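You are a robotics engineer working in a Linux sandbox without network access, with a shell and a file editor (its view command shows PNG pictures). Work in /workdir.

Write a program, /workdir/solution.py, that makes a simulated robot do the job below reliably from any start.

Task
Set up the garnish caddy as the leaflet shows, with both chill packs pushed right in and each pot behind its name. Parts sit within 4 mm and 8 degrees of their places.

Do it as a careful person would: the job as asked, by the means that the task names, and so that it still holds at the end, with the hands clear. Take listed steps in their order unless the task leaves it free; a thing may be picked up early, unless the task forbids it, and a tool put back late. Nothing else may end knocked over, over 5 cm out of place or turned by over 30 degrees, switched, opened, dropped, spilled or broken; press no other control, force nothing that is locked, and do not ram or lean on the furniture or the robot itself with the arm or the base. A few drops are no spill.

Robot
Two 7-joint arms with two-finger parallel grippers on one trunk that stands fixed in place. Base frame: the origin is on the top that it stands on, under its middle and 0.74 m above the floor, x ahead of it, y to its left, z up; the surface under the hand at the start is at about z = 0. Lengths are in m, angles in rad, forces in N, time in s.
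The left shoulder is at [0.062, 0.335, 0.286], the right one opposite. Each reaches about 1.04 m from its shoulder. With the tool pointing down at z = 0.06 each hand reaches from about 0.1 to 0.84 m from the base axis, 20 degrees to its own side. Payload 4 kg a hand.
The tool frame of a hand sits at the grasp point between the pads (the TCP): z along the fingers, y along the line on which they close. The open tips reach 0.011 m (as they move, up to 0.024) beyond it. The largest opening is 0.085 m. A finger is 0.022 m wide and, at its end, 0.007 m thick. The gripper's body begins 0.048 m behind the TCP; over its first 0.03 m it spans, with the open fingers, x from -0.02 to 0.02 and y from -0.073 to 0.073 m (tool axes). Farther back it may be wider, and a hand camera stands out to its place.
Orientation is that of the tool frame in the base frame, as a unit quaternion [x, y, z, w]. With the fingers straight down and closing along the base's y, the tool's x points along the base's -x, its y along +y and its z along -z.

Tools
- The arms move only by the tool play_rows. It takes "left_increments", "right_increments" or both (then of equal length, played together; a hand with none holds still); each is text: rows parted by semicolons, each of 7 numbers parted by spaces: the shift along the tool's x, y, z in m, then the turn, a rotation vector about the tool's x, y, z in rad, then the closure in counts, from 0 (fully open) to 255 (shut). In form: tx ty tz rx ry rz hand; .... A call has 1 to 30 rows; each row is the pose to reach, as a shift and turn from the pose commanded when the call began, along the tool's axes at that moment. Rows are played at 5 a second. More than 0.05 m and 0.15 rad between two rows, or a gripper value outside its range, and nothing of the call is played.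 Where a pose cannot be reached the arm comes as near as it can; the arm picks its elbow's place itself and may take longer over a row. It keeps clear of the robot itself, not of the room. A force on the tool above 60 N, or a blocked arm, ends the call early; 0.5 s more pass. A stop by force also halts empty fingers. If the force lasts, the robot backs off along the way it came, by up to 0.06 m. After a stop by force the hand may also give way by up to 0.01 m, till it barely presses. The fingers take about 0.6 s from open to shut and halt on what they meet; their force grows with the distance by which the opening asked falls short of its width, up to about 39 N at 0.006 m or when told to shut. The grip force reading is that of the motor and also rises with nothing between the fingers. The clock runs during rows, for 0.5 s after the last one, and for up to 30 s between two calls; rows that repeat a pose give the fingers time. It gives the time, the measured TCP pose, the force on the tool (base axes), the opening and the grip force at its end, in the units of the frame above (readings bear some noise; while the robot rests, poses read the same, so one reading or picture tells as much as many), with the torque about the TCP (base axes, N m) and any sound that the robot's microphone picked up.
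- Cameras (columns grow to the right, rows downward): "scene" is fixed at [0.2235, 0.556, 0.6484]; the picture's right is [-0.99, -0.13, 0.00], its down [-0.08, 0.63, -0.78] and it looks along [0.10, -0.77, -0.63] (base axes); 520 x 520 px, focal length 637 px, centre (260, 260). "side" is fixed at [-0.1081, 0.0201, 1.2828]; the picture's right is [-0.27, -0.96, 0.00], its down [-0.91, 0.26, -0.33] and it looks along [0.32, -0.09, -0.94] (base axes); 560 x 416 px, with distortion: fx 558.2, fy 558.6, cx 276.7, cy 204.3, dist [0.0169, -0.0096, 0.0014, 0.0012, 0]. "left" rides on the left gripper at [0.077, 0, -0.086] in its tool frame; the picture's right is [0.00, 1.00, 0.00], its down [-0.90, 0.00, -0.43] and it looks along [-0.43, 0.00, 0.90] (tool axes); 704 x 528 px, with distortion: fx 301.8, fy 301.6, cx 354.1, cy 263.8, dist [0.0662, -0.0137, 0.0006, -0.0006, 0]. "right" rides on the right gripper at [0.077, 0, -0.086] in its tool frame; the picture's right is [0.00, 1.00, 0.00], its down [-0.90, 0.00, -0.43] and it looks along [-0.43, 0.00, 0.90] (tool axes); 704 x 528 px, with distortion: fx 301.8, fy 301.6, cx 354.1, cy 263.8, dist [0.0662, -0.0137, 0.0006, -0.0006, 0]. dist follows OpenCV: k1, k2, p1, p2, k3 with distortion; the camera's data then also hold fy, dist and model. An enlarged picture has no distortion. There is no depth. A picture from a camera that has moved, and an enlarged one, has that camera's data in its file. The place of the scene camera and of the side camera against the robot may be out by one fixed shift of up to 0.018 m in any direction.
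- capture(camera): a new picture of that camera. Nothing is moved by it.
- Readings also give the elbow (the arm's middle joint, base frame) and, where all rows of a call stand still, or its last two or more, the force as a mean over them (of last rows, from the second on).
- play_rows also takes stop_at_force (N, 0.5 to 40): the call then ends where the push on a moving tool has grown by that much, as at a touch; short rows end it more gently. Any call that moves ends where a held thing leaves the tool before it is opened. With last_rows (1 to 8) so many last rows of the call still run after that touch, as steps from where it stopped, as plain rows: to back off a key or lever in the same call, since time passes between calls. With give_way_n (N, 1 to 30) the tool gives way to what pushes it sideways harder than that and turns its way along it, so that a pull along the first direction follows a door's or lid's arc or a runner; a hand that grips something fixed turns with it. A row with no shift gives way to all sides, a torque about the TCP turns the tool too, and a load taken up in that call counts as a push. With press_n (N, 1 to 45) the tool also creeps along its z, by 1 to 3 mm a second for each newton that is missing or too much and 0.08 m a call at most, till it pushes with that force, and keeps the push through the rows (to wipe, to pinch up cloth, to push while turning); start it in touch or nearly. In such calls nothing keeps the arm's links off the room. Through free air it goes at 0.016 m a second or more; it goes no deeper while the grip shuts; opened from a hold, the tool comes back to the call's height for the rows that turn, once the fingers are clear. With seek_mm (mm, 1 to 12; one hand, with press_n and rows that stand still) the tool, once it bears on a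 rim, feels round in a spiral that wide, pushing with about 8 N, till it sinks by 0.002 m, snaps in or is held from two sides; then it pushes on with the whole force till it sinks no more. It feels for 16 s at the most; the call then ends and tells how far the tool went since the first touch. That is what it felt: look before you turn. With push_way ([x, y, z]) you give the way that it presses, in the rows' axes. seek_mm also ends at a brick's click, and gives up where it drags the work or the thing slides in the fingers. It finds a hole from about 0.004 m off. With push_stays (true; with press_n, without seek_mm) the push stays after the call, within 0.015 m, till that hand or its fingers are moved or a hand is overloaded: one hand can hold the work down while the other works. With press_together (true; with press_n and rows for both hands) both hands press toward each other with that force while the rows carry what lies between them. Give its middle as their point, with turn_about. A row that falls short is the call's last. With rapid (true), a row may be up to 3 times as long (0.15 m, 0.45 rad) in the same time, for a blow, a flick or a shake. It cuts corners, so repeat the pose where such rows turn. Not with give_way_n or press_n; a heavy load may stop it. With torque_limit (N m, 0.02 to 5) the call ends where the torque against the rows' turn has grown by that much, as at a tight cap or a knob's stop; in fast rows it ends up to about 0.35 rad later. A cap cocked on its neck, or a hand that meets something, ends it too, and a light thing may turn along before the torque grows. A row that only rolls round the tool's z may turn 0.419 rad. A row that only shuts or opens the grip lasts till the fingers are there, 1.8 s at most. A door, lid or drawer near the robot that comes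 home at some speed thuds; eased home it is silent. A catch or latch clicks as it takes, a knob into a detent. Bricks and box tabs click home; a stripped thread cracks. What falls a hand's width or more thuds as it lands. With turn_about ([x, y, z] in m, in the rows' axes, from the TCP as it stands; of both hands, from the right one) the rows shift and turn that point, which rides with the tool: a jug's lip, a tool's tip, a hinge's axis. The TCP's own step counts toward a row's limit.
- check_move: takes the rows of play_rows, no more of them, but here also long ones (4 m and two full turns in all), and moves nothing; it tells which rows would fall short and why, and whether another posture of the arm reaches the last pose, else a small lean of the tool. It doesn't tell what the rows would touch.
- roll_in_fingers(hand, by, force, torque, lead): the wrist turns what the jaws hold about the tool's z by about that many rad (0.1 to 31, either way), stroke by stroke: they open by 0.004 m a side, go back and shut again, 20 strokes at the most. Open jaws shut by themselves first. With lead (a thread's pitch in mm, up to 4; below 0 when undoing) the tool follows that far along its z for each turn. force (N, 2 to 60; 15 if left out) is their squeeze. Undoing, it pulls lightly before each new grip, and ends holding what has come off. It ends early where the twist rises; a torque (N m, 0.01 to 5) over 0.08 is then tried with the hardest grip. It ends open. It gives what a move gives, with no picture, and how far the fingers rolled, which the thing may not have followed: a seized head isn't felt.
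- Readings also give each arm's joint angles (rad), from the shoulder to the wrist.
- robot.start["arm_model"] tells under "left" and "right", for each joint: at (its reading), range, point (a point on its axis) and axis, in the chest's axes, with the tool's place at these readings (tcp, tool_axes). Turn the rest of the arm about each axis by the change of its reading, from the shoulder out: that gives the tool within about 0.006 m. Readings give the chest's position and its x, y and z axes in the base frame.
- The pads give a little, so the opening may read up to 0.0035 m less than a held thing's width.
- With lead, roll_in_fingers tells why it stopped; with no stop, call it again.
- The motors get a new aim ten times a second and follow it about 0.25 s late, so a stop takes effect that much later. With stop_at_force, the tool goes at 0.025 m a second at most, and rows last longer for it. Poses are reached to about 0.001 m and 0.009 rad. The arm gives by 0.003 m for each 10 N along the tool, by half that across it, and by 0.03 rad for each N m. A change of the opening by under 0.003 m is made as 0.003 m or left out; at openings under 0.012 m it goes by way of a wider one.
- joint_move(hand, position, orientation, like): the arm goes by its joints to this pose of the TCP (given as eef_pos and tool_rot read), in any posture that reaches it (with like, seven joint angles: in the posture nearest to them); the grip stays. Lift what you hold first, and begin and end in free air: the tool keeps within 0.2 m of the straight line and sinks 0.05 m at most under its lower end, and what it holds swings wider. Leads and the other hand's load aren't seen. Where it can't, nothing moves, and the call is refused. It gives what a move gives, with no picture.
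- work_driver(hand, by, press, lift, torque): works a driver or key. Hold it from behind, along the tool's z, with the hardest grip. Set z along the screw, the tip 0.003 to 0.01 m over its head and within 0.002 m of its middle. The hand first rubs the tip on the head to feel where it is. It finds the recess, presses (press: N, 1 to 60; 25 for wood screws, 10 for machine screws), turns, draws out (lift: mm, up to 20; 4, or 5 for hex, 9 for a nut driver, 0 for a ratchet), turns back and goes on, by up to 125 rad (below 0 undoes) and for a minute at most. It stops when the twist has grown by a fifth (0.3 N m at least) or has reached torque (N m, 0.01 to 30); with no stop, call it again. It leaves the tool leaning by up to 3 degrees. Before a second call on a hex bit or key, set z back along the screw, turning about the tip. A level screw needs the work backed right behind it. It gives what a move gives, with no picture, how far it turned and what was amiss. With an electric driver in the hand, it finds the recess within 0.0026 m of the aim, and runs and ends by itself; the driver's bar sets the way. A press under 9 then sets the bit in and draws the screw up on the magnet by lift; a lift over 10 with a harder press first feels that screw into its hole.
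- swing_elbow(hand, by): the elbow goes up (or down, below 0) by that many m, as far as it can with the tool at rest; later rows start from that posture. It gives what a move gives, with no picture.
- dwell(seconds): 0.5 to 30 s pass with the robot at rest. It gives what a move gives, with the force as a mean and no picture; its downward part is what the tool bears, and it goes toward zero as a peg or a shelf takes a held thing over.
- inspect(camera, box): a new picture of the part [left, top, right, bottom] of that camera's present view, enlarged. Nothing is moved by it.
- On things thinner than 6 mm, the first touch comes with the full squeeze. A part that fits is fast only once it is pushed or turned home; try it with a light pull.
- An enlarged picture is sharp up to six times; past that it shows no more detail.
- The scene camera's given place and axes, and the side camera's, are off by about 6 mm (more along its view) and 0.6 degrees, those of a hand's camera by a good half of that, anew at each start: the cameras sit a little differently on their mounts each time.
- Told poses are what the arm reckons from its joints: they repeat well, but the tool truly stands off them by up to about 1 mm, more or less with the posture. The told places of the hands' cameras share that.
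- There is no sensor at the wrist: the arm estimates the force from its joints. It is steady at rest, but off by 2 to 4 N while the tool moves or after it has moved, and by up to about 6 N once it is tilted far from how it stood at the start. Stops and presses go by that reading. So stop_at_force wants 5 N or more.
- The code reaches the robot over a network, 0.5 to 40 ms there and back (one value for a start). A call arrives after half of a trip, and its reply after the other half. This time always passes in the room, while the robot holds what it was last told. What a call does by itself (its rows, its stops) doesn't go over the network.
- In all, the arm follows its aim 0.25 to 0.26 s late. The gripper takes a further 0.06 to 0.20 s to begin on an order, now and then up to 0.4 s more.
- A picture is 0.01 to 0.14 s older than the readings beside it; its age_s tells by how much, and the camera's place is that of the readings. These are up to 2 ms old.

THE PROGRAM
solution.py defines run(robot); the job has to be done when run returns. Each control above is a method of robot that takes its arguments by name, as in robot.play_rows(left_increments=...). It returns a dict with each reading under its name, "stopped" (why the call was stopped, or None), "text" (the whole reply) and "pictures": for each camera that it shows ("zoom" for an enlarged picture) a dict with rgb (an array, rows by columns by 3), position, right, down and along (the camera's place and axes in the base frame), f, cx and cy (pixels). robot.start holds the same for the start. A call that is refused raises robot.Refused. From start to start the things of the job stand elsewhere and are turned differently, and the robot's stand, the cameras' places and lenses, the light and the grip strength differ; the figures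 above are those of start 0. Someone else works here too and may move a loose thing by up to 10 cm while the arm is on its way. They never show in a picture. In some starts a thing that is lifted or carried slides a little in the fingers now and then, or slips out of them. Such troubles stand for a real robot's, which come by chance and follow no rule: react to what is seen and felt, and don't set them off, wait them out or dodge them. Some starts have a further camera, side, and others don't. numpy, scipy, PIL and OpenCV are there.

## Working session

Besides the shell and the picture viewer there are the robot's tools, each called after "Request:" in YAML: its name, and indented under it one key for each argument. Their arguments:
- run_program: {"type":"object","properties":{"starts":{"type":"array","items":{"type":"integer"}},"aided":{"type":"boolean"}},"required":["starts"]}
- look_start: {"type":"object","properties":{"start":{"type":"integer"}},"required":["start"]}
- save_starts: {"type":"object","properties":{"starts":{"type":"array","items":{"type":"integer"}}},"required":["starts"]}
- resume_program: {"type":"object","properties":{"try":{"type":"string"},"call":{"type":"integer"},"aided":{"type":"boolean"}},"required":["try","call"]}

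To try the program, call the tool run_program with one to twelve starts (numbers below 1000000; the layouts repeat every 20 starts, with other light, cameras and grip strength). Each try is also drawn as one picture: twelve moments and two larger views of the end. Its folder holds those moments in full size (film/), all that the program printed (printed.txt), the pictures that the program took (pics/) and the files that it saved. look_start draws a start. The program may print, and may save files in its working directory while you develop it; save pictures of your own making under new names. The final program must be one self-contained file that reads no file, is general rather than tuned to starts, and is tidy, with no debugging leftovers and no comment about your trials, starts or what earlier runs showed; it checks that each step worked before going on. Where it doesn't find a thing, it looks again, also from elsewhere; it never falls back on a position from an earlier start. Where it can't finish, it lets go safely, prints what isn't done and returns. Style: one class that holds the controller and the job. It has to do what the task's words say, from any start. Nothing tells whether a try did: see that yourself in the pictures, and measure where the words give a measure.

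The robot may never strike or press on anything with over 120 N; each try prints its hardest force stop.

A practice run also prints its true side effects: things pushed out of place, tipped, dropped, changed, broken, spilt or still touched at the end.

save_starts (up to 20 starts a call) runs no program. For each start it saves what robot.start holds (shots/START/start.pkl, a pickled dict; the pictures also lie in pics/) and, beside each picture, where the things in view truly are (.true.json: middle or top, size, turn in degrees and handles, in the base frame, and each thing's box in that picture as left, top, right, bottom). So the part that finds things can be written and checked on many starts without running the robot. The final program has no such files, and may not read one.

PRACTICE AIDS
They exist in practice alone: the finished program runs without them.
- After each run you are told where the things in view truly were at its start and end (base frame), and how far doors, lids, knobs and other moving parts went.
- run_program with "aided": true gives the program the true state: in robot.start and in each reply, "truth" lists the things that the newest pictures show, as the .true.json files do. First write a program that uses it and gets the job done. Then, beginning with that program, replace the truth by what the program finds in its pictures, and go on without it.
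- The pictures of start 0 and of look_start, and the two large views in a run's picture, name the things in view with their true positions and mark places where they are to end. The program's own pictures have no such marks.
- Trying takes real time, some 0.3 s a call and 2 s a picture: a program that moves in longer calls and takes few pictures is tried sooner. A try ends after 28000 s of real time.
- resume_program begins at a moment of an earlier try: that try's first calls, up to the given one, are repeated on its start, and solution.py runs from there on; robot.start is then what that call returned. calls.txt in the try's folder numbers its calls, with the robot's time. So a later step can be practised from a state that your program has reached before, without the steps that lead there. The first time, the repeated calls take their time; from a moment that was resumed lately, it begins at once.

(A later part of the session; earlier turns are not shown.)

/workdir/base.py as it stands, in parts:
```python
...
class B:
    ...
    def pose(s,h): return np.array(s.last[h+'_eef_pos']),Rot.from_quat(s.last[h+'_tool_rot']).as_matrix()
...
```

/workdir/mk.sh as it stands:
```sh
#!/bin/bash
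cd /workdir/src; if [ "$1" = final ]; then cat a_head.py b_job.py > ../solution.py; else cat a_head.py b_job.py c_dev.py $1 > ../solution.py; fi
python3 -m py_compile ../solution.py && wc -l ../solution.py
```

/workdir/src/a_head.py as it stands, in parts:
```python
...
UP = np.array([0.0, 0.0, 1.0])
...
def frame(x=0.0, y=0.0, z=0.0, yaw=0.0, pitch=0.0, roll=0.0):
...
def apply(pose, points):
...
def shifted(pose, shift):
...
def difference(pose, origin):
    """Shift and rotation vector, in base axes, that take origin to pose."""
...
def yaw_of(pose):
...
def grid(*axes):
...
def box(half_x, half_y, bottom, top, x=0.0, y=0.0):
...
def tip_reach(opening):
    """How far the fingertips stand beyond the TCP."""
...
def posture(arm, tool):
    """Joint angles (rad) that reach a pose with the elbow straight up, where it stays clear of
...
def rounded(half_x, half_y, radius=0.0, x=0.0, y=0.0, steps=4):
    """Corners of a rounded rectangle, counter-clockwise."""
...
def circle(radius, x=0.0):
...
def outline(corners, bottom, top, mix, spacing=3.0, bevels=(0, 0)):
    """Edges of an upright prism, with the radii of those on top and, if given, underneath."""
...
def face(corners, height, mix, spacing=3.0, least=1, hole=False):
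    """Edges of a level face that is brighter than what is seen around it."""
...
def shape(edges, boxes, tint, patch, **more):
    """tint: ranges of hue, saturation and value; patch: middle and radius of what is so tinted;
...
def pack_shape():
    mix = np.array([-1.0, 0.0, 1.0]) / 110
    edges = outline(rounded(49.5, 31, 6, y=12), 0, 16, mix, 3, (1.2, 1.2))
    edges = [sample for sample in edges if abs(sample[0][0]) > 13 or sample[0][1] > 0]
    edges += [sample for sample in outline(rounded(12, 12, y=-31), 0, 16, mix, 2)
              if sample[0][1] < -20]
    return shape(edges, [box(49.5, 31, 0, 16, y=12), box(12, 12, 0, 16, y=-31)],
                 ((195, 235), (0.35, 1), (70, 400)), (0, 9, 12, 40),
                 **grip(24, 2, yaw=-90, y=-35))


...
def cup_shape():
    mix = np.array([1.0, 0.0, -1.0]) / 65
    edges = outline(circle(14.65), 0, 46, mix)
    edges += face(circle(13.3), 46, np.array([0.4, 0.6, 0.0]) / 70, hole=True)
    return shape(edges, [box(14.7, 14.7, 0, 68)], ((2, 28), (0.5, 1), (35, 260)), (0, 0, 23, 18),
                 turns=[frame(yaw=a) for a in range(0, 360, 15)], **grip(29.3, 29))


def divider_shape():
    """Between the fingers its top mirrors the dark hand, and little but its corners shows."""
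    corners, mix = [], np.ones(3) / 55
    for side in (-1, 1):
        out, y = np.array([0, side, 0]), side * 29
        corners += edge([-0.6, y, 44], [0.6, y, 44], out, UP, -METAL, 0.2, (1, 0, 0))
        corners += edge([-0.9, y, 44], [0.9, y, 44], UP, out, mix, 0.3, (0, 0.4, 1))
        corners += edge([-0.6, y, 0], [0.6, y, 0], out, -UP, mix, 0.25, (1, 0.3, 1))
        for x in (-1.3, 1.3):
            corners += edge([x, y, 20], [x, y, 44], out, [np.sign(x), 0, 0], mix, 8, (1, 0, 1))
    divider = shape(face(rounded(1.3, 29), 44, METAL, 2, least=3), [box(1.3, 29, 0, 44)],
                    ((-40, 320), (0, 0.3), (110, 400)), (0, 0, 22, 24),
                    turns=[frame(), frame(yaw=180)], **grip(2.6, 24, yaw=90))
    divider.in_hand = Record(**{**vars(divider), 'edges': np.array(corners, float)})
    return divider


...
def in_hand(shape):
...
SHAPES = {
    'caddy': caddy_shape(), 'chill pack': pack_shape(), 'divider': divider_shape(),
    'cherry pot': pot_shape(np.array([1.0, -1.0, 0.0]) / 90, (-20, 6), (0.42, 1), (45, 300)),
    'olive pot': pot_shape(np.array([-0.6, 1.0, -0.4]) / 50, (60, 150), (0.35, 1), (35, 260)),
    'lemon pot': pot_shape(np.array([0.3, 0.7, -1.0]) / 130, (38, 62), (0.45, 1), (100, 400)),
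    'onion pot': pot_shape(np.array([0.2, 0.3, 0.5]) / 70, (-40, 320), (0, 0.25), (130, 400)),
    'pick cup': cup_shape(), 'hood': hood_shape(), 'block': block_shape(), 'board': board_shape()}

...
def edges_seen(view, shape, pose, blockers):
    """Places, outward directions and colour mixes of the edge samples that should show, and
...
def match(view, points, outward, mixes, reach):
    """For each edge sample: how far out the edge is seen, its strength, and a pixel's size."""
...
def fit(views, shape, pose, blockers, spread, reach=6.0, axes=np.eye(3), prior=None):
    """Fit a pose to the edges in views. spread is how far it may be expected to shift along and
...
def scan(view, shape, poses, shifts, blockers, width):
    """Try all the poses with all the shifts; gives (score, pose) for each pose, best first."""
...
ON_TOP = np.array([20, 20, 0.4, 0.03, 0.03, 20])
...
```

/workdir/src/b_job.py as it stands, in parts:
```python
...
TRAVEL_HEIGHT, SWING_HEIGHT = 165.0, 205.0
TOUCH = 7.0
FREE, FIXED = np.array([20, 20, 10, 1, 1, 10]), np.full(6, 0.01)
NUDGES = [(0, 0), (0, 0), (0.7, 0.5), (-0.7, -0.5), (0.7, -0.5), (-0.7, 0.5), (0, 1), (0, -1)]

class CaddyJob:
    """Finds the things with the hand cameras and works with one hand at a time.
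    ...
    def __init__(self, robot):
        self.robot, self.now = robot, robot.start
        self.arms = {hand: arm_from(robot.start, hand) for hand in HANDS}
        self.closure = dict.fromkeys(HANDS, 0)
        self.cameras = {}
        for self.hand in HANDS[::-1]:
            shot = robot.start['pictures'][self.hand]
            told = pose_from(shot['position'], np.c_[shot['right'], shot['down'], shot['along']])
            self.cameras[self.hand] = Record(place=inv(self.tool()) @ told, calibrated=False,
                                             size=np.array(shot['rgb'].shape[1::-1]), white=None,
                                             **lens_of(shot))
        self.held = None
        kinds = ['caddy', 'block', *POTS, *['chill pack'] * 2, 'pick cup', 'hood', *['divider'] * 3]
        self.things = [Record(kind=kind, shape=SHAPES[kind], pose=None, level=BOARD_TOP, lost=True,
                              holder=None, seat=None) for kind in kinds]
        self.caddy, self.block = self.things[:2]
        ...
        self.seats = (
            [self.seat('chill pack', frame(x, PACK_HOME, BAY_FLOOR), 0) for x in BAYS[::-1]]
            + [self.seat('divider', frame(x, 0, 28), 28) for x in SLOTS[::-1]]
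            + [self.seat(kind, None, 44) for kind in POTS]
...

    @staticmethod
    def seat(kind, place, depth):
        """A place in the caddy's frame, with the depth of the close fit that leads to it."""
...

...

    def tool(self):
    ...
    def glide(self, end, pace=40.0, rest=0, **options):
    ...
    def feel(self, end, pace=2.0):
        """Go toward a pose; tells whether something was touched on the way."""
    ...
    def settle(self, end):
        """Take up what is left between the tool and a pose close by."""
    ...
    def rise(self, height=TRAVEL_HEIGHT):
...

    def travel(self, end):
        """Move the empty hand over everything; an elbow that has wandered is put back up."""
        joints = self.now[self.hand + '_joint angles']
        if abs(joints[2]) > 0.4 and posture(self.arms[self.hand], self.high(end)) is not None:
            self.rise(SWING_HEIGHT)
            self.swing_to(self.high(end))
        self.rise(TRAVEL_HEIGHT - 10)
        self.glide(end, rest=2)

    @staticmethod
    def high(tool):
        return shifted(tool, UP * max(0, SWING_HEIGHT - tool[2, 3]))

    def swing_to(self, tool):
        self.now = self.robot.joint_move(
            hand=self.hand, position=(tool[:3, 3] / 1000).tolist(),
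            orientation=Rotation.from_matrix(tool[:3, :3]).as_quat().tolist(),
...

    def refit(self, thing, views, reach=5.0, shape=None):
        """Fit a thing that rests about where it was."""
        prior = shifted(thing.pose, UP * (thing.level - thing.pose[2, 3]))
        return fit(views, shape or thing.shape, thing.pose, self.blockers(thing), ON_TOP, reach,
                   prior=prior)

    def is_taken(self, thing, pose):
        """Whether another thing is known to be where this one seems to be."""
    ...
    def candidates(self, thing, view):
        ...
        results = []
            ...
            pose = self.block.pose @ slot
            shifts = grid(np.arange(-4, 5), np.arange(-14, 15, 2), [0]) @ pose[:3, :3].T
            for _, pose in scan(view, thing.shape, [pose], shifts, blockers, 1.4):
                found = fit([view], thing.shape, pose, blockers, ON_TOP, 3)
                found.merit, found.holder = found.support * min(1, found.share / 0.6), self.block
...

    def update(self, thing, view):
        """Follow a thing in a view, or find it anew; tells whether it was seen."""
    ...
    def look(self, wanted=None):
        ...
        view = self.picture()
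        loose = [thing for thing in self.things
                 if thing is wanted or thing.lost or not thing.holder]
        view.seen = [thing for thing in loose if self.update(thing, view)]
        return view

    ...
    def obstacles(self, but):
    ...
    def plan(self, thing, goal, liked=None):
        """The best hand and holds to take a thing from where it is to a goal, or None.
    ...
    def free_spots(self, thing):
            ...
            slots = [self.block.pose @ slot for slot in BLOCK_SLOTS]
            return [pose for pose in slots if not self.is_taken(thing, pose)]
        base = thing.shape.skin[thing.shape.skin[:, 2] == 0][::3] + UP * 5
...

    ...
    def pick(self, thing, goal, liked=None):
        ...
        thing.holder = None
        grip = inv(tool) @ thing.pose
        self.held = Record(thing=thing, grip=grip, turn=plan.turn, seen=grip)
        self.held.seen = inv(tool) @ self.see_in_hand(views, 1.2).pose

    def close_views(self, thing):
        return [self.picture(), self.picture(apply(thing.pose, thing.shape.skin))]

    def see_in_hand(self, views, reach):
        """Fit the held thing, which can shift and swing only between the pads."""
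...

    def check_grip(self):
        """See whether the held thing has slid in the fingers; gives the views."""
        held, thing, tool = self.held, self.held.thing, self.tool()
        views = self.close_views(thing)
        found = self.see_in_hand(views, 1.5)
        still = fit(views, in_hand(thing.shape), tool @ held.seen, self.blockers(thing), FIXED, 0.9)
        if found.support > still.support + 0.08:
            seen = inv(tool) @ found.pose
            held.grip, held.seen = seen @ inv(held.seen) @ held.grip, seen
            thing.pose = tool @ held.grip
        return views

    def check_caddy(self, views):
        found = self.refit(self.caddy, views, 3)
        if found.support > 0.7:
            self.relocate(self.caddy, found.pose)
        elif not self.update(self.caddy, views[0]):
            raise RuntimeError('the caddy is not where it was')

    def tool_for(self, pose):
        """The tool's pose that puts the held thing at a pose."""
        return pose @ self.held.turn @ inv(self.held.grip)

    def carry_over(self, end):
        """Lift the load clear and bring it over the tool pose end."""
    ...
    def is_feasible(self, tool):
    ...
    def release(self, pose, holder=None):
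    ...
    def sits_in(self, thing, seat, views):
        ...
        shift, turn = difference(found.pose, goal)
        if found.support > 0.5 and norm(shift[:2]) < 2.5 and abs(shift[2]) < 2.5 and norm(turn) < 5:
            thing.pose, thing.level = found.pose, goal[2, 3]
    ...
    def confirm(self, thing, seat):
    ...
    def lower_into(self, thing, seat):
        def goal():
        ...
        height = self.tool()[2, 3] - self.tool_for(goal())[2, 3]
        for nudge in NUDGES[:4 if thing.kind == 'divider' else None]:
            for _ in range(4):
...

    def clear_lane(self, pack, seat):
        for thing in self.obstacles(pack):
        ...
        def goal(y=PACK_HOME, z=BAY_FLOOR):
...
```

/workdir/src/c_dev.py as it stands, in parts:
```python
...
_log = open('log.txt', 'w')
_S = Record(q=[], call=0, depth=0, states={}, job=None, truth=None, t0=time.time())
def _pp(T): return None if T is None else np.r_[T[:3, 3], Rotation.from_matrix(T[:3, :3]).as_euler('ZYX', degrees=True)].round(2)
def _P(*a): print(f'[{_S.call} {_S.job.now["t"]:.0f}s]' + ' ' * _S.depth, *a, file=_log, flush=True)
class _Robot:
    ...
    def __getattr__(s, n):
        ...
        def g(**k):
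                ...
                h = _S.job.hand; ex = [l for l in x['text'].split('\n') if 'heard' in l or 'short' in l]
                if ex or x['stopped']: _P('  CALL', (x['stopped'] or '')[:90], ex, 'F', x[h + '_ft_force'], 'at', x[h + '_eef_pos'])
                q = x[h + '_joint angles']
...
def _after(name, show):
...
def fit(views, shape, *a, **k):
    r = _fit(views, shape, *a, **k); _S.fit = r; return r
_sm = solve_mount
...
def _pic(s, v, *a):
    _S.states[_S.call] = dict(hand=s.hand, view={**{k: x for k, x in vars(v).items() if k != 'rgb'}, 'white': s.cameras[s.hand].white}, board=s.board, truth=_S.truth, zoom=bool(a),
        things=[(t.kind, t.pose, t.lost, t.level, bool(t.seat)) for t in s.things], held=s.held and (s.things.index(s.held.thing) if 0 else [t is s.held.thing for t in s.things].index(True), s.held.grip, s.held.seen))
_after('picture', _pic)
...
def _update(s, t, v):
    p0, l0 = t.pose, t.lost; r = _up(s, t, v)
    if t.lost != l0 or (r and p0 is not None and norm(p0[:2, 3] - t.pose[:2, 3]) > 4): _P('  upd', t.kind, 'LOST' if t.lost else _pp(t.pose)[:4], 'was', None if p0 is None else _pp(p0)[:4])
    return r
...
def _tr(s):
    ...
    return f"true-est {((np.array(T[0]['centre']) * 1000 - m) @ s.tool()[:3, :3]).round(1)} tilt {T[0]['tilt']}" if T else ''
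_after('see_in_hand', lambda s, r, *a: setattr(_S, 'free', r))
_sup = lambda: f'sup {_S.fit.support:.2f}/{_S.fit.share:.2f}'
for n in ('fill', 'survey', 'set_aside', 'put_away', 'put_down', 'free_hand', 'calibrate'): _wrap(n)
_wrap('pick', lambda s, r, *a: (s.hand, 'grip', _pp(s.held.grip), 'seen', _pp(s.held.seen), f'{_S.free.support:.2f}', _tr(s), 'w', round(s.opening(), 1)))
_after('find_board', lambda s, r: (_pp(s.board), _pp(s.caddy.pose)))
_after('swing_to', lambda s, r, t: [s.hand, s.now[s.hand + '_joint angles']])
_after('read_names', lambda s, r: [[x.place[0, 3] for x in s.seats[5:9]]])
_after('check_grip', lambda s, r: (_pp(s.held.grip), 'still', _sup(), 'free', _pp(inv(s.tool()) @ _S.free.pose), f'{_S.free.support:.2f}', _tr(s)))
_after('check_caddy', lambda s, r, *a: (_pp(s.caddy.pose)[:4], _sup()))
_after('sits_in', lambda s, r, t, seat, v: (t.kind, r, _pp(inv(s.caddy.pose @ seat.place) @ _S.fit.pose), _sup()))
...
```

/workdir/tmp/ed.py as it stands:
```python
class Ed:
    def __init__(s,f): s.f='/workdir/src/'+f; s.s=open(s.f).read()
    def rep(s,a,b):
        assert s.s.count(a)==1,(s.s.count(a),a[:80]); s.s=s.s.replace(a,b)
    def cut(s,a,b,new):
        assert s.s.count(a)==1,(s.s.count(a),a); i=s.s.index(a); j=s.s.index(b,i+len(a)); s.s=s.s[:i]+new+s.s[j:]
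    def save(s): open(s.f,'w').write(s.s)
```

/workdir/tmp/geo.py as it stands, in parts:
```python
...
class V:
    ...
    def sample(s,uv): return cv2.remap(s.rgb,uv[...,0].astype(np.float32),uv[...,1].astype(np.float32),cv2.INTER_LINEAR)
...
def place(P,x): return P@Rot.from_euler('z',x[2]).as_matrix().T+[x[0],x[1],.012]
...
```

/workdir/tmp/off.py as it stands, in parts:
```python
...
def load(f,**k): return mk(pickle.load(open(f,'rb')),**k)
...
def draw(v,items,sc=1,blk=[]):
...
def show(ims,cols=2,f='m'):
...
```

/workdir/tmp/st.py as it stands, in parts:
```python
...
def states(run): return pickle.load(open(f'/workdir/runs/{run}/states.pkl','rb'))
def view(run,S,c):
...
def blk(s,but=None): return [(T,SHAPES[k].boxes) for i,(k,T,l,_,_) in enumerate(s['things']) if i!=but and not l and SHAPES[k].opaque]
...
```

```bash
cd /workdir/tmp; python3 - <<'E'
import json
for t in json.load(open('/workdir/shots/0/pics/000_side.true.json'))['things']: print(t['name'],t['size'])
E
cat > t10.py <<'E'
from st import *
# residual offsets of each sample of a held thing at the pose of the flat fit at pick
import collections
for kind in ('divider','pick cup','chill pack'):
  print(kind)
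  for r in ('012_start0','012_start2'):
    S=states(r); cs=list(S); g0=None; last=0
    for a,b in zip(cs,cs[1:]):
        if b==a+1 and S[b]['zoom'] and not S[a]['zoom']:
            if not S[a]['held']: g0=None; pk=(a,b); continue
            i,g,seen=S[a]['held']
            if S[a]['things'][i][0]!=kind or g0 is not None: continue
            g0=g; sh=in_hand(SHAPES[kind])
            for c in (pk[1],b):
                v=view(r,S,c); P,O,M,_=edges_seen(v,sh,v.tool@g,[]); off,st,px=match(v,P,O,M,1.2); L=apply(inv(v.tool),P); Lo=O@v.tool[:3,:3]
                G=collections.defaultdict(list)
                for l,o,f,s in zip(apply(inv(v.tool@g),P),Lo,off,st):
                    d='near' if o[0]>.6 else 'far' if o[0]<-.4 else 'side'
                    key=(d,'top' if l[2]>sh.boxes[0,1,2]*.6 and (kind!='divider' or l[2]>43) or (kind=='pick cup' and l[2]>44) else 'bot')
                    if kind=='pick cup': key=('in' if norm(l[:2])<14 else 'out','top' if l[2]>45.9 else 'bot' if l[2]<.1 else 'wall',d)
                    if kind=='chill pack': key=key+('handle' if l[1]<-20 else 'body',)
                    if s>.15: G[key].append(f)
                print(' ',r[-1],c,' '.join(f"{'-'.join(k)} {np.median(x):.2f}" for k,x in sorted(G.items())))
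E
python3 t10.py | cut -c1-260
```

```text
chill pack [0.099, 0.086, 0.016]
chill pack [0.099, 0.086, 0.016]
divider [0.003, 0.058, 0.044]
divider [0.003, 0.058, 0.044]
divider [0.003, 0.058, 0.044]
cherry pot [0.048, 0.048, 0.05]
olive pot [0.048, 0.048, 0.05]
lemon pot [0.048, 0.048, 0.05]
onion pot [0.048, 0.048, 0.05]
clear hood [0.227, 0.066, 0.059]
pick cup [0.03, 0.029, 0.068]
caddy leaflet [0.42, 0.193, 0.265]
garnish caddy [0.273, 0.067, 0.056]
grey prep board [0.58, 0.32, 0.012]
divider block [0.08, 0.1, 0.02]
divider
  0 186 far-top 0.04 near-bot -0.32 side-bot 0.15
  0 190 far-top 0.12 near-bot -0.29 side-bot 0.23
  0 210 far-top 0.10 near-bot -0.27 side-bot 0.26
  0 214 far-top 0.10 near-bot -0.18 side-bot 0.26
  0 234 far-top 0.09 near-bot -0.15 side-bot 0.25
  0 238 far-top 0.03 near-bot -0.16 side-bot 0.22
  2 236 far-top 0.10 near-bot -0.25 side-bot 0.34
  2 240 far-top 0.08 near-bot -0.25 side-bot 0.25
  2 268 far-top 0.19 near-bot -0.37 side-bot 0.27
  2 272 far-top 0.17 near-bot -0.37 side-bot 0.20
  2 345 far-top 0.10 near-bot -0.22 side-bot 0.37
  2 349 far-top 0.10 near-bot -0.21 side-bot 0.25
pick cup
  0 40 in-top-far -0.51 in-top-near -0.01 in-top-side -0.26 out-bot-near -0.13 out-bot-side 0.18 out-top-far 0.04 out-top-side -0.26 out-wall-side 0.20
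  0 44 in-top-far -0.52 in-top-near -0.02 in-top-side -0.26 out-bot-near -0.16 out-bot-side 0.15 out-top-far -0.01 out-top-side -0.24 out-wall-side 0.22
  0 378 in-top-far -0.41 in-top-side -0.26 out-bot-near -0.35 out-bot-side 0.11 out-top-far 0.15 out-top-side -0.38 out-wall-side 0.18
  0 382 in-top-far -0.41 in-top-side -0.27 out-bot-near -0.35 out-bot-side -0.04 out-top-far 0.20 out-top-side -0.38 out-wall-side 0.01
  0 409 in-top-far -0.22 in-top-side -0.28 out-top-far 0.33 out-top-side -0.33 out-wall-side -0.01
  0 413 in-top-far -0.21 in-top-side -0.29 out-bot-near -0.49 out-bot-side -0.18 out-top-far 0.32 out-top-side -0.34 out-wall-side -0.11
  0 440 in-top-far -0.20 in-top-side -0.28 out-top-far 0.34 out-top-side -0.35 out-wall-side 0.83
  0 444 in-top-far -0.21 in-top-side -0.28 out-bot-near -0.54 out-bot-side -0.19 out-top-far 0.35 out-top-side -0.34 out-wall-side -0.00
  0 471 in-top-far -0.21 in-top-side -0.27 out-top-far 0.27 out-top-side -0.35 out-wall-side 0.86
  0 475 in-top-far -0.20 in-top-side -0.26 out-bot-near -0.57 out-bot-side -0.15 out-top-far 0.29 out-top-side -0.34 out-wall-side -0.03
  0 510 in-top-far -0.25 in-top-near -0.46 in-top-side -0.30 out-top-far 0.31 out-top-side -0.32 out-wall-side 0.46
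  0 514 in-top-far -0.25 in-top-side -0.31 out-bot-near -0.39 out-bot-side -0.04 out-top-far 0.33 out-top-side -0.29 out-wall-side -0.13
  0 539 in-top-far -0.17 in-top-near -0.38 in-top-side -0.32 out-top-far 0.37 out-top-side -0.13 out-wall-side -0.25
  0 543 in-top-far -0.17 in-top-near -0.32 in-top-side -0.32 out-bot-near -0.52 out-bot-side -0.28 out-top-far 0.38 out-top-side -0.17 out-wall-side -0.06
  0 570 in-top-far -0.21 in-top-near -0.15 in-top-side -0.24 out-top-far 0.24 out-top-side -0.15 out-wall-side 0.19
  0 574 in-top-far -0.19 in-top-near -0.16 in-top-side -0.25 out-bot-near -0.25 out-bot-side -0.03 out-top-far 0.24 out-top-side -0.12 out-wall-side -0.01
  2 34 in-top-far -0.51 in-top-near 0.03 in-top-side -0.19 out-bot-near -0.20 out-bot-side 0.08 out-top-far 0.04 out-top-side -0.31 out-wall-side 0.10
  2 38 in-top-far -0.52 in-top-near 0.01 in-top-side -0.20 out-bot-near -0.26 out-bot-side 0.04 out-top-far 0.05 out-top-side -0.26 out-wall-side -0.02
chill pack
  0 75 far-top-body -0.05 far-top-handle -0.55 near-bot-body -0.05 near-top-body -0.02 side-top-body 0.04 side-top-handle -0.24
  0 79 far-top-body -0.11 far-top-handle -0.63 near-bot-body 0.19 near-top-body 0.07 side-top-body 0.08 side-top-handle -0.55
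  0 95 far-top-body -0.07 far-top-handle -0.59 near-bot-body -0.07 near-top-body -0.08 side-top-body 0.08 side-top-handle -0.18
  0 99 far-top-body -0.12 far-top-handle -0.55 near-bot-body -0.05 near-top-body -0.05 side-top-body 0.08 side-top-handle -0.24
  0 141 far-top-body 0.01 far-top-handle -0.50 near-top-body 0.00 side-top-body 0.03 side-top-handle -0.38
  0 145 far-top-body -0.02 far-top-handle -0.54 near-top-body 0.03 side-top-body 0.07 side-top-handle -0.42
  0 161 far-top-body -0.07 far-top-handle -0.55 near-top-body -0.04 side-top-body 0.09 side-top-handle -0.37
  0 165 far-top-body -0.07 far-top-handle -0.57 near-top-body -0.06 side-top-body 0.09 side-top-handle -0.35
  2 55 far-top-body -0.01 far-top-handle -0.47 near-bot-body 0.01 near-top-body -0.15 side-top-body 0.00 side-top-handle -0.24
  2 59 far-top-body -0.06 far-top-handle -0.53 near-bot-body 0.05 near-top-body -0.06 side-top-body 0.02 side-top-handle -0.23
  2 77 far-top-body -0.17 far-top-handle -0.63 near-bot-body -0.15 near-top-body 0.01 side-top-body 0.07 side-top-handle -0.23
  2 81 far-top-body -0.18 far-top-handle -0.62 near-bot-body -0.14 near-top-body 0.02 side-top-body 0.06 side-top-handle -0.36
  2 117 far-top-body -0.00 far-top-handle -0.55 near-top-body -0.05 side-top-body 0.09 side-top-handle -0.37
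  2 121 far-top-body 0.02 far-top-handle -0.59 near-top-body -0.04 side-top-body 0.11 side-top-handle -0.28
  2 137 far-top-body -0.05 far-top-handle -0.45 near-top-body -0.07 side-top-body 0.09 side-top-handle -0.43
  2 141 far-top-body -0.05 far-top-handle -0.59 near-top-body -0.03 side-top-body 0.10 side-top-handle -0.41
  2 191 far-top-body -0.05 far-top-handle -0.50 near-top-body -0.02 side-top-body 0.03 side-top-handle -0.46
  2 195 far-top-body -0.07 far-top-handle -0.56 near-top-body 0.12 side-top-body 0.06 side-top-handle -0.56
  2 211 far-top-body -0.04 far-top-handle -0.53 near-top-body -0.05 side-top-body 0.07 side-top-handle -0.31
  2 215 far-top-body -0.05 far-top-handle -0.49 near-top-body -0.05 side-top-body 0.08 side-top-handle -0.39
```

```bash
cd /workdir/tmp; cat > t11.py <<'E'
from st import *
import collections
sh=SHAPES['divider'].in_hand
for r in ('012_start0','012_start2'):
    S=states(r); cs=list(S); g0=None
    for a,b in zip(cs,cs[1:]):
        if b==a+1 and S[b]['zoom'] and not S[a]['zoom']:
            if not S[a]['held']: g0=None; pk=(a,b); continue
            i,g,seen=S[a]['held']
            if S[a]['things'][i][0]!='divider' or g0 is not None: continue
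            g0=g
            for c in (pk[1],b):
                v=view(r,S,c); P,O,M,_=edges_seen(v,sh,v.tool@g,[]); off,st,px=match(v,P,O,M,1.2); L=apply(inv(v.tool),P); Lo=O@v.tool[:3,:3]
                G=collections.defaultdict(list)
                for l,o,f,s in zip(L,Lo,off,st):
                    if abs(o[1])>.7 or s<.15: continue
                    G['far' if l[0]<0 else 'neartop' if l[2]<20 else 'nearbot'].append(f*np.sign(o[0]))
                print(' ',r[-1],c,' '.join(f"{k} {np.median(x):.2f}" for k,x in sorted(G.items())))
r='012_start0'; S=states(r); v=view(r,S,391); w=view(r,S,44); 
p=[t[1] for t in S[391]['things'] if t[0]=='pick cup'][0]
show([draw(v,[(SHAPES['pick cup'],p)],1),draw(w,[(SHAPES['pick cup'],w.tool@S[44]['held'][1])],1)])
E
python3 t11.py
```

```text
  0 186 far 0.08 nearbot -0.32 neartop -0.14
  0 190 far -0.11 nearbot -0.29 neartop -0.12
  0 210 far 0.13 nearbot -0.27 neartop -0.10
  0 214 far 0.01 nearbot -0.18 neartop -0.10
  0 234 far 0.12 nearbot -0.15 neartop -0.09
  0 238 far 0.08 nearbot -0.16 neartop -0.03
  2 236 far 0.10 nearbot -0.25 neartop -0.10
  2 240 far -0.01 nearbot -0.25 neartop -0.08
  2 268 far 0.14 nearbot -0.37 neartop -0.19
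  2 272 far 0.02 nearbot -0.37 neartop -0.19
  2 345 far 0.09 nearbot -0.22 neartop -0.10
  2 349 far 0.28 nearbot -0.21 neartop -0.10
```

View /workdir/tmp/m.png

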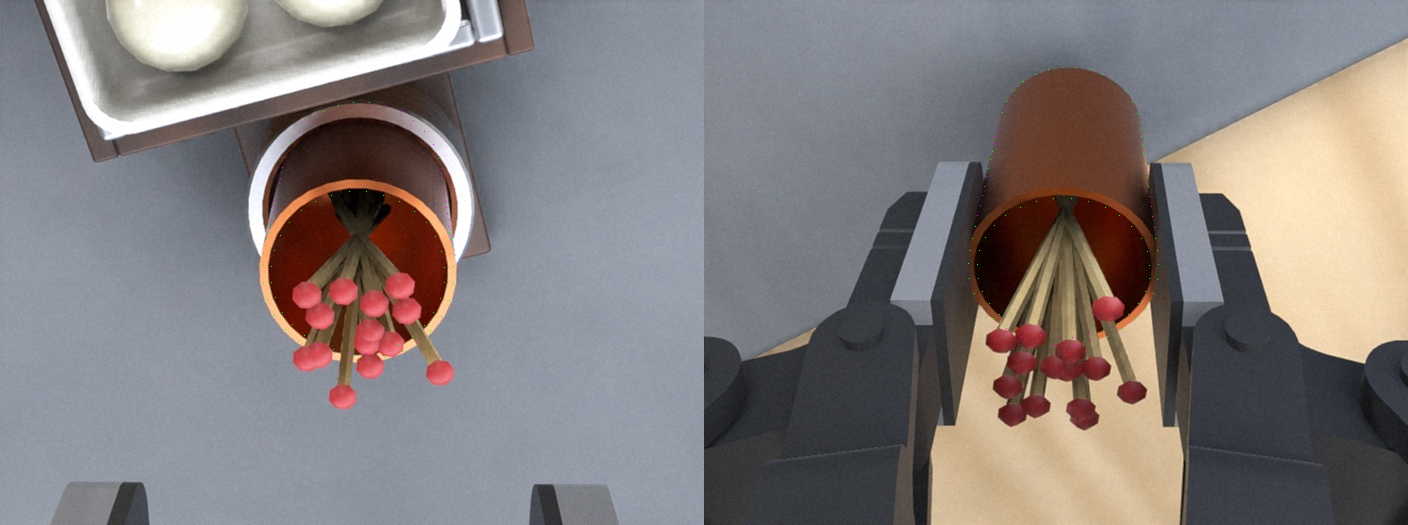

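```bash
cd /workdir/tmp; cat > t12.py <<'E'
from st import *
import a_head as A
def cup(R,r,H,W,bb):
    mix=np.array([1.0,0,-1.0])/65
    edges=[s for s in outline(circle(W),0,H,mix,3,(0,bb)) if s[0][2]<H-.01]
    edges+=face(circle(R),H,mix)+face(circle(r),H,np.array([.4,.6,0])/70,hole=True)
    return shape(edges,[box(14.7,14.7,0,68)],None,None)
D=[]
for r,cs in (('012_start0',(39,377,390,421,452,551,582,538)),('012_start2',(33,))):
    S=states(r)
    for c in cs:
        vs=[view(r,S,c),view(r,S,c+1)]; i=[t[0] for t in S[c]['things']].index('pick cup'); p=S[c+1]['things'][i][1].copy(); lv=18 if c in(390,421,452,551,582,538) else 12
        p=frame(*p[:2,3],lv,yaw_of(p)); D.append((vs,p,blk(S[c+1],i),lv))
for par in ((14.65,13.3,46,14.65,0),(14.75,13.55,46,14.75,.6),(14.75,13.55,47,14.75,.6),(14.9,13.55,46,14.75,.6),(14.6,13.45,47,14.7,.6),(14.5,13.3,48,14.7,.6)):
    sh=cup(*par); o=[]
    for vs,p,b,lv in D:
        f=fit(vs,sh,p,b,np.array([3,3,2,2,2,3.]),4); o.append(f'{f.pose[2,3]-lv:+.1f}/{f.support:.2f}')
    print(par,*o)
E
python3 t12.py
```

```text
(14.65, 13.3, 46, 14.65, 0) +1.2/0.75 +1.2/0.69 +3.4/0.80 +3.9/0.81 +3.6/0.81 +3.3/0.79 +3.5/0.83 +1.7/0.70 +0.9/0.73
(14.75, 13.55, 46, 14.75, 0.6) +0.4/0.75 +0.3/0.70 +2.0/0.81 +2.4/0.82 +2.1/0.81 +1.9/0.79 +2.0/0.83 +0.6/0.71 -0.1/0.73
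(14.75, 13.55, 47, 14.75, 0.6) -0.7/0.75 -0.7/0.69 +1.3/0.77 +1.8/0.81 +1.4/0.81 +1.3/0.78 +1.3/0.83 -0.2/0.69 -1.2/0.73
(14.9, 13.55, 46, 14.75, 0.6) +0.1/0.75 +0.1/0.69 +1.5/0.81 +1.9/0.84 +1.5/0.82 +1.5/0.83 +1.6/0.83 +0.4/0.70 -0.3/0.73
(14.6, 13.45, 47, 14.7, 0.6) -0.1/0.75 -0.1/0.68 +2.4/0.81 +2.6/0.82 +2.4/0.80 +2.1/0.79 +2.2/0.82 +0.3/0.69 -0.6/0.73
(14.5, 13.3, 48, 14.7, 0.6) -0.6/0.75 -0.5/0.68 +2.7/0.82 +3.0/0.80 +2.8/0.77 +2.6/0.78 +2.5/0.80 +0.2/0.69 -1.1/0.72
```

```bash
cd /workdir/tmp; cat > p5.py <<'E'
from ed import *
e=Ed('a_head.py')
e.cut("    edges = outline(circle(14.65), 0, 46, mix)","    return shape(edges, [box(14.7",'''    edges = [sample for sample in outline(circle(14.75), 0, 46, mix, 3, (0, 0.6))
             if sample[0][2] < 46]
    edges += face(circle(14.9), 46, mix)
    edges += face(circle(13.6), 46, np.array([0.4, 0.6, 0.0]) / 70, hole=True)
''')
e.rep("outline(rounded(12, 12, y=-31), 0, 16, mix, 2)","outline(rounded(12, 12, y=-31), 0, 16, mix, 2, (1.2, 1.2))")
e.rep("side * 29\n","side * 28.85\n")
e.rep("mix, 0.25, (1, 0.3, 1))","mix, 0.25, (1, 0.7, 1))")
e.save()
e=Ed('b_job.py')
e.cut("NUDGES = ","\n\n\nclass",'''NUDGES = [(0, 0), (0, 0.6), (0, -0.6), (0, 1.2), (0, -1.2), (0.8, 0), (-0.8, 0), (1.6, 0), (-1.6, 0)]''')
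e.cut("    def travel(self, end):","    @staticmethod\n    def high",'''    def travel(self, end):
        """Move the empty hand over everything; by the joints where rows would let the elbow
        wander, or have done so."""
        joints = posture(self.arms[self.hand], self.high(end))
        if joints is not None:
            change = np.abs(joints - self.now[self.hand + '_joint angles'])
            if change[0] + 1.5 * change[2] > 0.55 or change[6] > 1.2:
                self.rise(SWING_HEIGHT)
                with contextlib.suppress(self.robot.Refused):
                    self.swing_to(self.high(end))
        self.rise(TRAVEL_HEIGHT - 10)
        shift, turn = difference(end, self.tool())
        if norm(shift) > 1.5 or norm(turn) > 1:
            self.glide(end, rest=2)

''')
e.rep('''    def refit(self, thing, views, reach=5.0, shape=None):
        """Fit a thing that rests about where it was."""
        prior = shifted(thing.pose, UP * (thing.level - thing.pose[2, 3]))
        return fit(views, shape or thing.shape, thing.pose, self.blockers(thing), ON_TOP, reach,
                   prior=prior)
''','''    def refit(self, thing, views, reach=5.0, shape=None):
        """Fit a thing that rests about where it was."""
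        prior = shifted(thing.pose, UP * (thing.level - thing.pose[2, 3]))
        spread = IN_SLOT if thing.holder is self.block else np.minimum(ON_TOP, reach / 2)
        return fit(views, shape or thing.shape, thing.pose, self.blockers(thing), spread, reach,
                   prior[:3, :3], prior)
''')
e.rep("FREE, FIXED = ","IN_SLOT = np.array([0.6, 10, 0.4, 0.03, 0.03, 0.6])\nFREE, FIXED = ")
e.rep("found = fit([view], thing.shape, pose, blockers, ON_TOP, 3)","found = fit([view], thing.shape, pose, blockers, IN_SLOT, 3, pose[:3, :3])")
e.rep("shifts = grid(np.arange(-4, 5), np.arange(-14, 15, 2), [0]) @ pose[:3, :3].T","shifts = grid([-1, 0, 1], np.arange(-14, 15, 2), [0]) @ pose[:3, :3].T")
e.rep('''        loose = [thing for thing in self.things
                 if thing is wanted or thing.lost or not thing.holder]
        view.seen = [thing for thing in loose if self.update(thing, view)]
''','''        view.seen = [thing for thing in self.things
                     if (thing is wanted or thing.lost or not thing.holder)
                     and self.update(thing, view)]
''')
e.rep('''            return [pose for pose in slots if not self.is_taken(thing, pose)]''','''            return [pose for pose in slots if all(norm(difference(other.pose, pose)[0]) > 20
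                                                  for other in self.obstacles(thing))]''')
e.cut("        grip = inv(tool) @ thing.pose\n        self.held","\n    def close_views",'''        self.held = Record(thing=thing, grip=inv(tool) @ thing.pose, turn=plan.turn)
''')
e.cut("    def see_in_hand(","    def check_caddy",'''    def check_grip(self):
        """See whether the held thing has shifted or swung between the pads; gives the views."""
        held, thing, tool = self.held, self.held.thing, self.tool()
        views, shape, blockers = self.close_views(thing), in_hand(thing.shape), self.blockers(thing)
        spread, axes = np.array([5, 0.5, 5, 0.3, 15, shape.play]), tool[:3, :3]
        best = fit(views, shape, thing.pose, blockers, FIXED, 0.9)
        poses = [thing.pose]
        if best.support < 0.8:
            pivot = tool @ frame(z=tip_reach(shape.width) - 10)
            swung = [pivot @ frame(yaw=yaw, pitch=pitch) @ inv(pivot) @ thing.pose
                     for pitch in range(-30, 31, 3)
                     for yaw in (range(-12, 13, 2) if shape.play > 1 else [0])]
            shifts = grid(np.arange(-8, 9, 2), [0], np.arange(-4, 13, 2)) @ axes.T
            poses += [pose for _, pose in scan(views[0], shape, swung, shifts, blockers, 1.4)[:3]]
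        for pose in poses:
            found = fit(views, shape, pose, blockers, spread, 2, axes)
            if found.support > best.support + 0.1:
                best = found
        if best.support < 0.5:
            raise RuntimeError(f'the {thing.kind} is not seen well in the fingers')
        thing.pose, held.grip = best.pose, inv(tool) @ best.pose
        return views

''')
e.rep("        found = self.refit(self.caddy, views, 3)\n","        found = self.refit(self.caddy, views, 2)\n")
e.rep("        if found.support > 0.5 and norm(shift[:2]) < 2.5 and abs(shift[2]) < 2.5 and norm(turn) < 5:","        if found.support > 0.5 and norm(shift) < 3.5 and norm(turn) < 5:")
e.cut("        for nudge in NUDGES[:4","    def clear_lane",'''        for _ in range(2):
            for _ in range(4):
                self.check_caddy(self.check_grip())
                end = self.tool_for(goal())
                if not self.is_feasible(end):
                    raise RuntimeError(f'the {thing.kind} cannot be put in as it is held')
                shift, turn = difference(shifted(end, UP * height), self.tool())
                if norm(shift[:2]) < 2.5 and norm(turn) < 1.5:
                    break
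                self.carry_over(shifted(end, UP * (height - 10)))
            if self.feel_into(seat, end):
                self.release(goal() @ self.held.turn, self.caddy)
                return self.confirm(thing, seat)
            self.glide(shifted(self.tool(), UP * (end[2, 3] + height - self.tool()[2, 3])), 6, 2)
        raise RuntimeError(f'the {thing.kind} does not go in')

    def feel_into(self, seat, end):
        """Lower the load into its seat, trying a little to each side where it meets a rim."""
        height = seat.depth + 2
        if self.feel(shifted(end, UP * height), 4):
            return False
        for x, y in NUDGES:
            nudged = shifted(end, self.caddy.pose[:3, :2] @ (x, y))
            self.settle(shifted(nudged, UP * height))
            self.feel(shifted(nudged, -UP * 1.5))
            height = self.tool()[2, 3] - end[2, 3]
            if height < (3 if seat.kind == 'hood' else 9):
                return True
            height += 2
            self.glide(shifted(self.tool(), UP * 2))
        return False

''')
e.rep("frame(x, 0, 28), 28)","frame(x, 0, 28), 28)")
e.save()
e=Ed('c_dev.py')
e.rep("_after('see_in_hand', lambda s, r, *a: setattr(_S, 'free', r))\n","")
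e.rep("'seen', _pp(s.held.seen), f'{_S.free.support:.2f}', _tr(s),","_sup(), _tr(s),")
e.cut("_after('check_grip'","_after('check_caddy'",'''_cg = CaddyJob.check_grip
def _check_grip(s):
    g = s.held.grip; _S.fits = []
    try: return _cg(s)
    finally: _P('check_grip', s.held.thing.kind, 'SLID ' + str((_pp(inv(g) @ s.held.grip)).round(1)) if np.abs(g - s.held.grip).max() > .1 else '', [round(float(f.support), 2) for f in _S.fits], _tr(s))
CaddyJob.check_grip = _check_grip
''')
e.rep("_S.fit = r; return r","_S.fit = r; _S.fits.append(r); return r")
e.rep("_S = Record(q=[],","_S = Record(fits=[], q=[],")
e.rep(", s.held.grip, s.held.seen))",", s.held.grip, None))")
e.rep("if ex or x['stopped']: _P(","if ex or (x['stopped'] and 'as much as' not in x['stopped']): _P(")
e.rep("_after('swing_to', lambda s, r, t: [s.hand, s.now[s.hand + '_joint angles']])\n","")
e.rep("[[x.place[0, 3] for x in s.seats[5:9]]]","[[float(x.place[0, 3]) for x in s.seats[5:9]]]")
e.rep("or (r and p0 is not None","or (r and p0 is not None").__class__
e.rep("if t.lost != l0 or","if (t.lost != l0 and p0 is not None) or")
e.save()
E
python3 p5.py; cd ..; ./mk.sh; cat > tmp/sm.sh <<'E'
# short summary of logs: only the unusual lines
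for d in "$@"; do echo "=== $d"; grep -E '!!|SLID|upd |CALL|ELBOW|REFUSED|touch|False|Traceback|Error|END|read_names' $d/log.txt | grep -vE "touch, short \[[^,]*, [^,]*, -?[0-3]\.[0-9]\]" | sed -e 's/  */ /g' -e 's/RuntimeError//' | awk '/ELBOW/{if(e++>1)next}1' | cut -c1-170 | head -${N:-24}; done
E
```

```text
1401 ../solution.py
```

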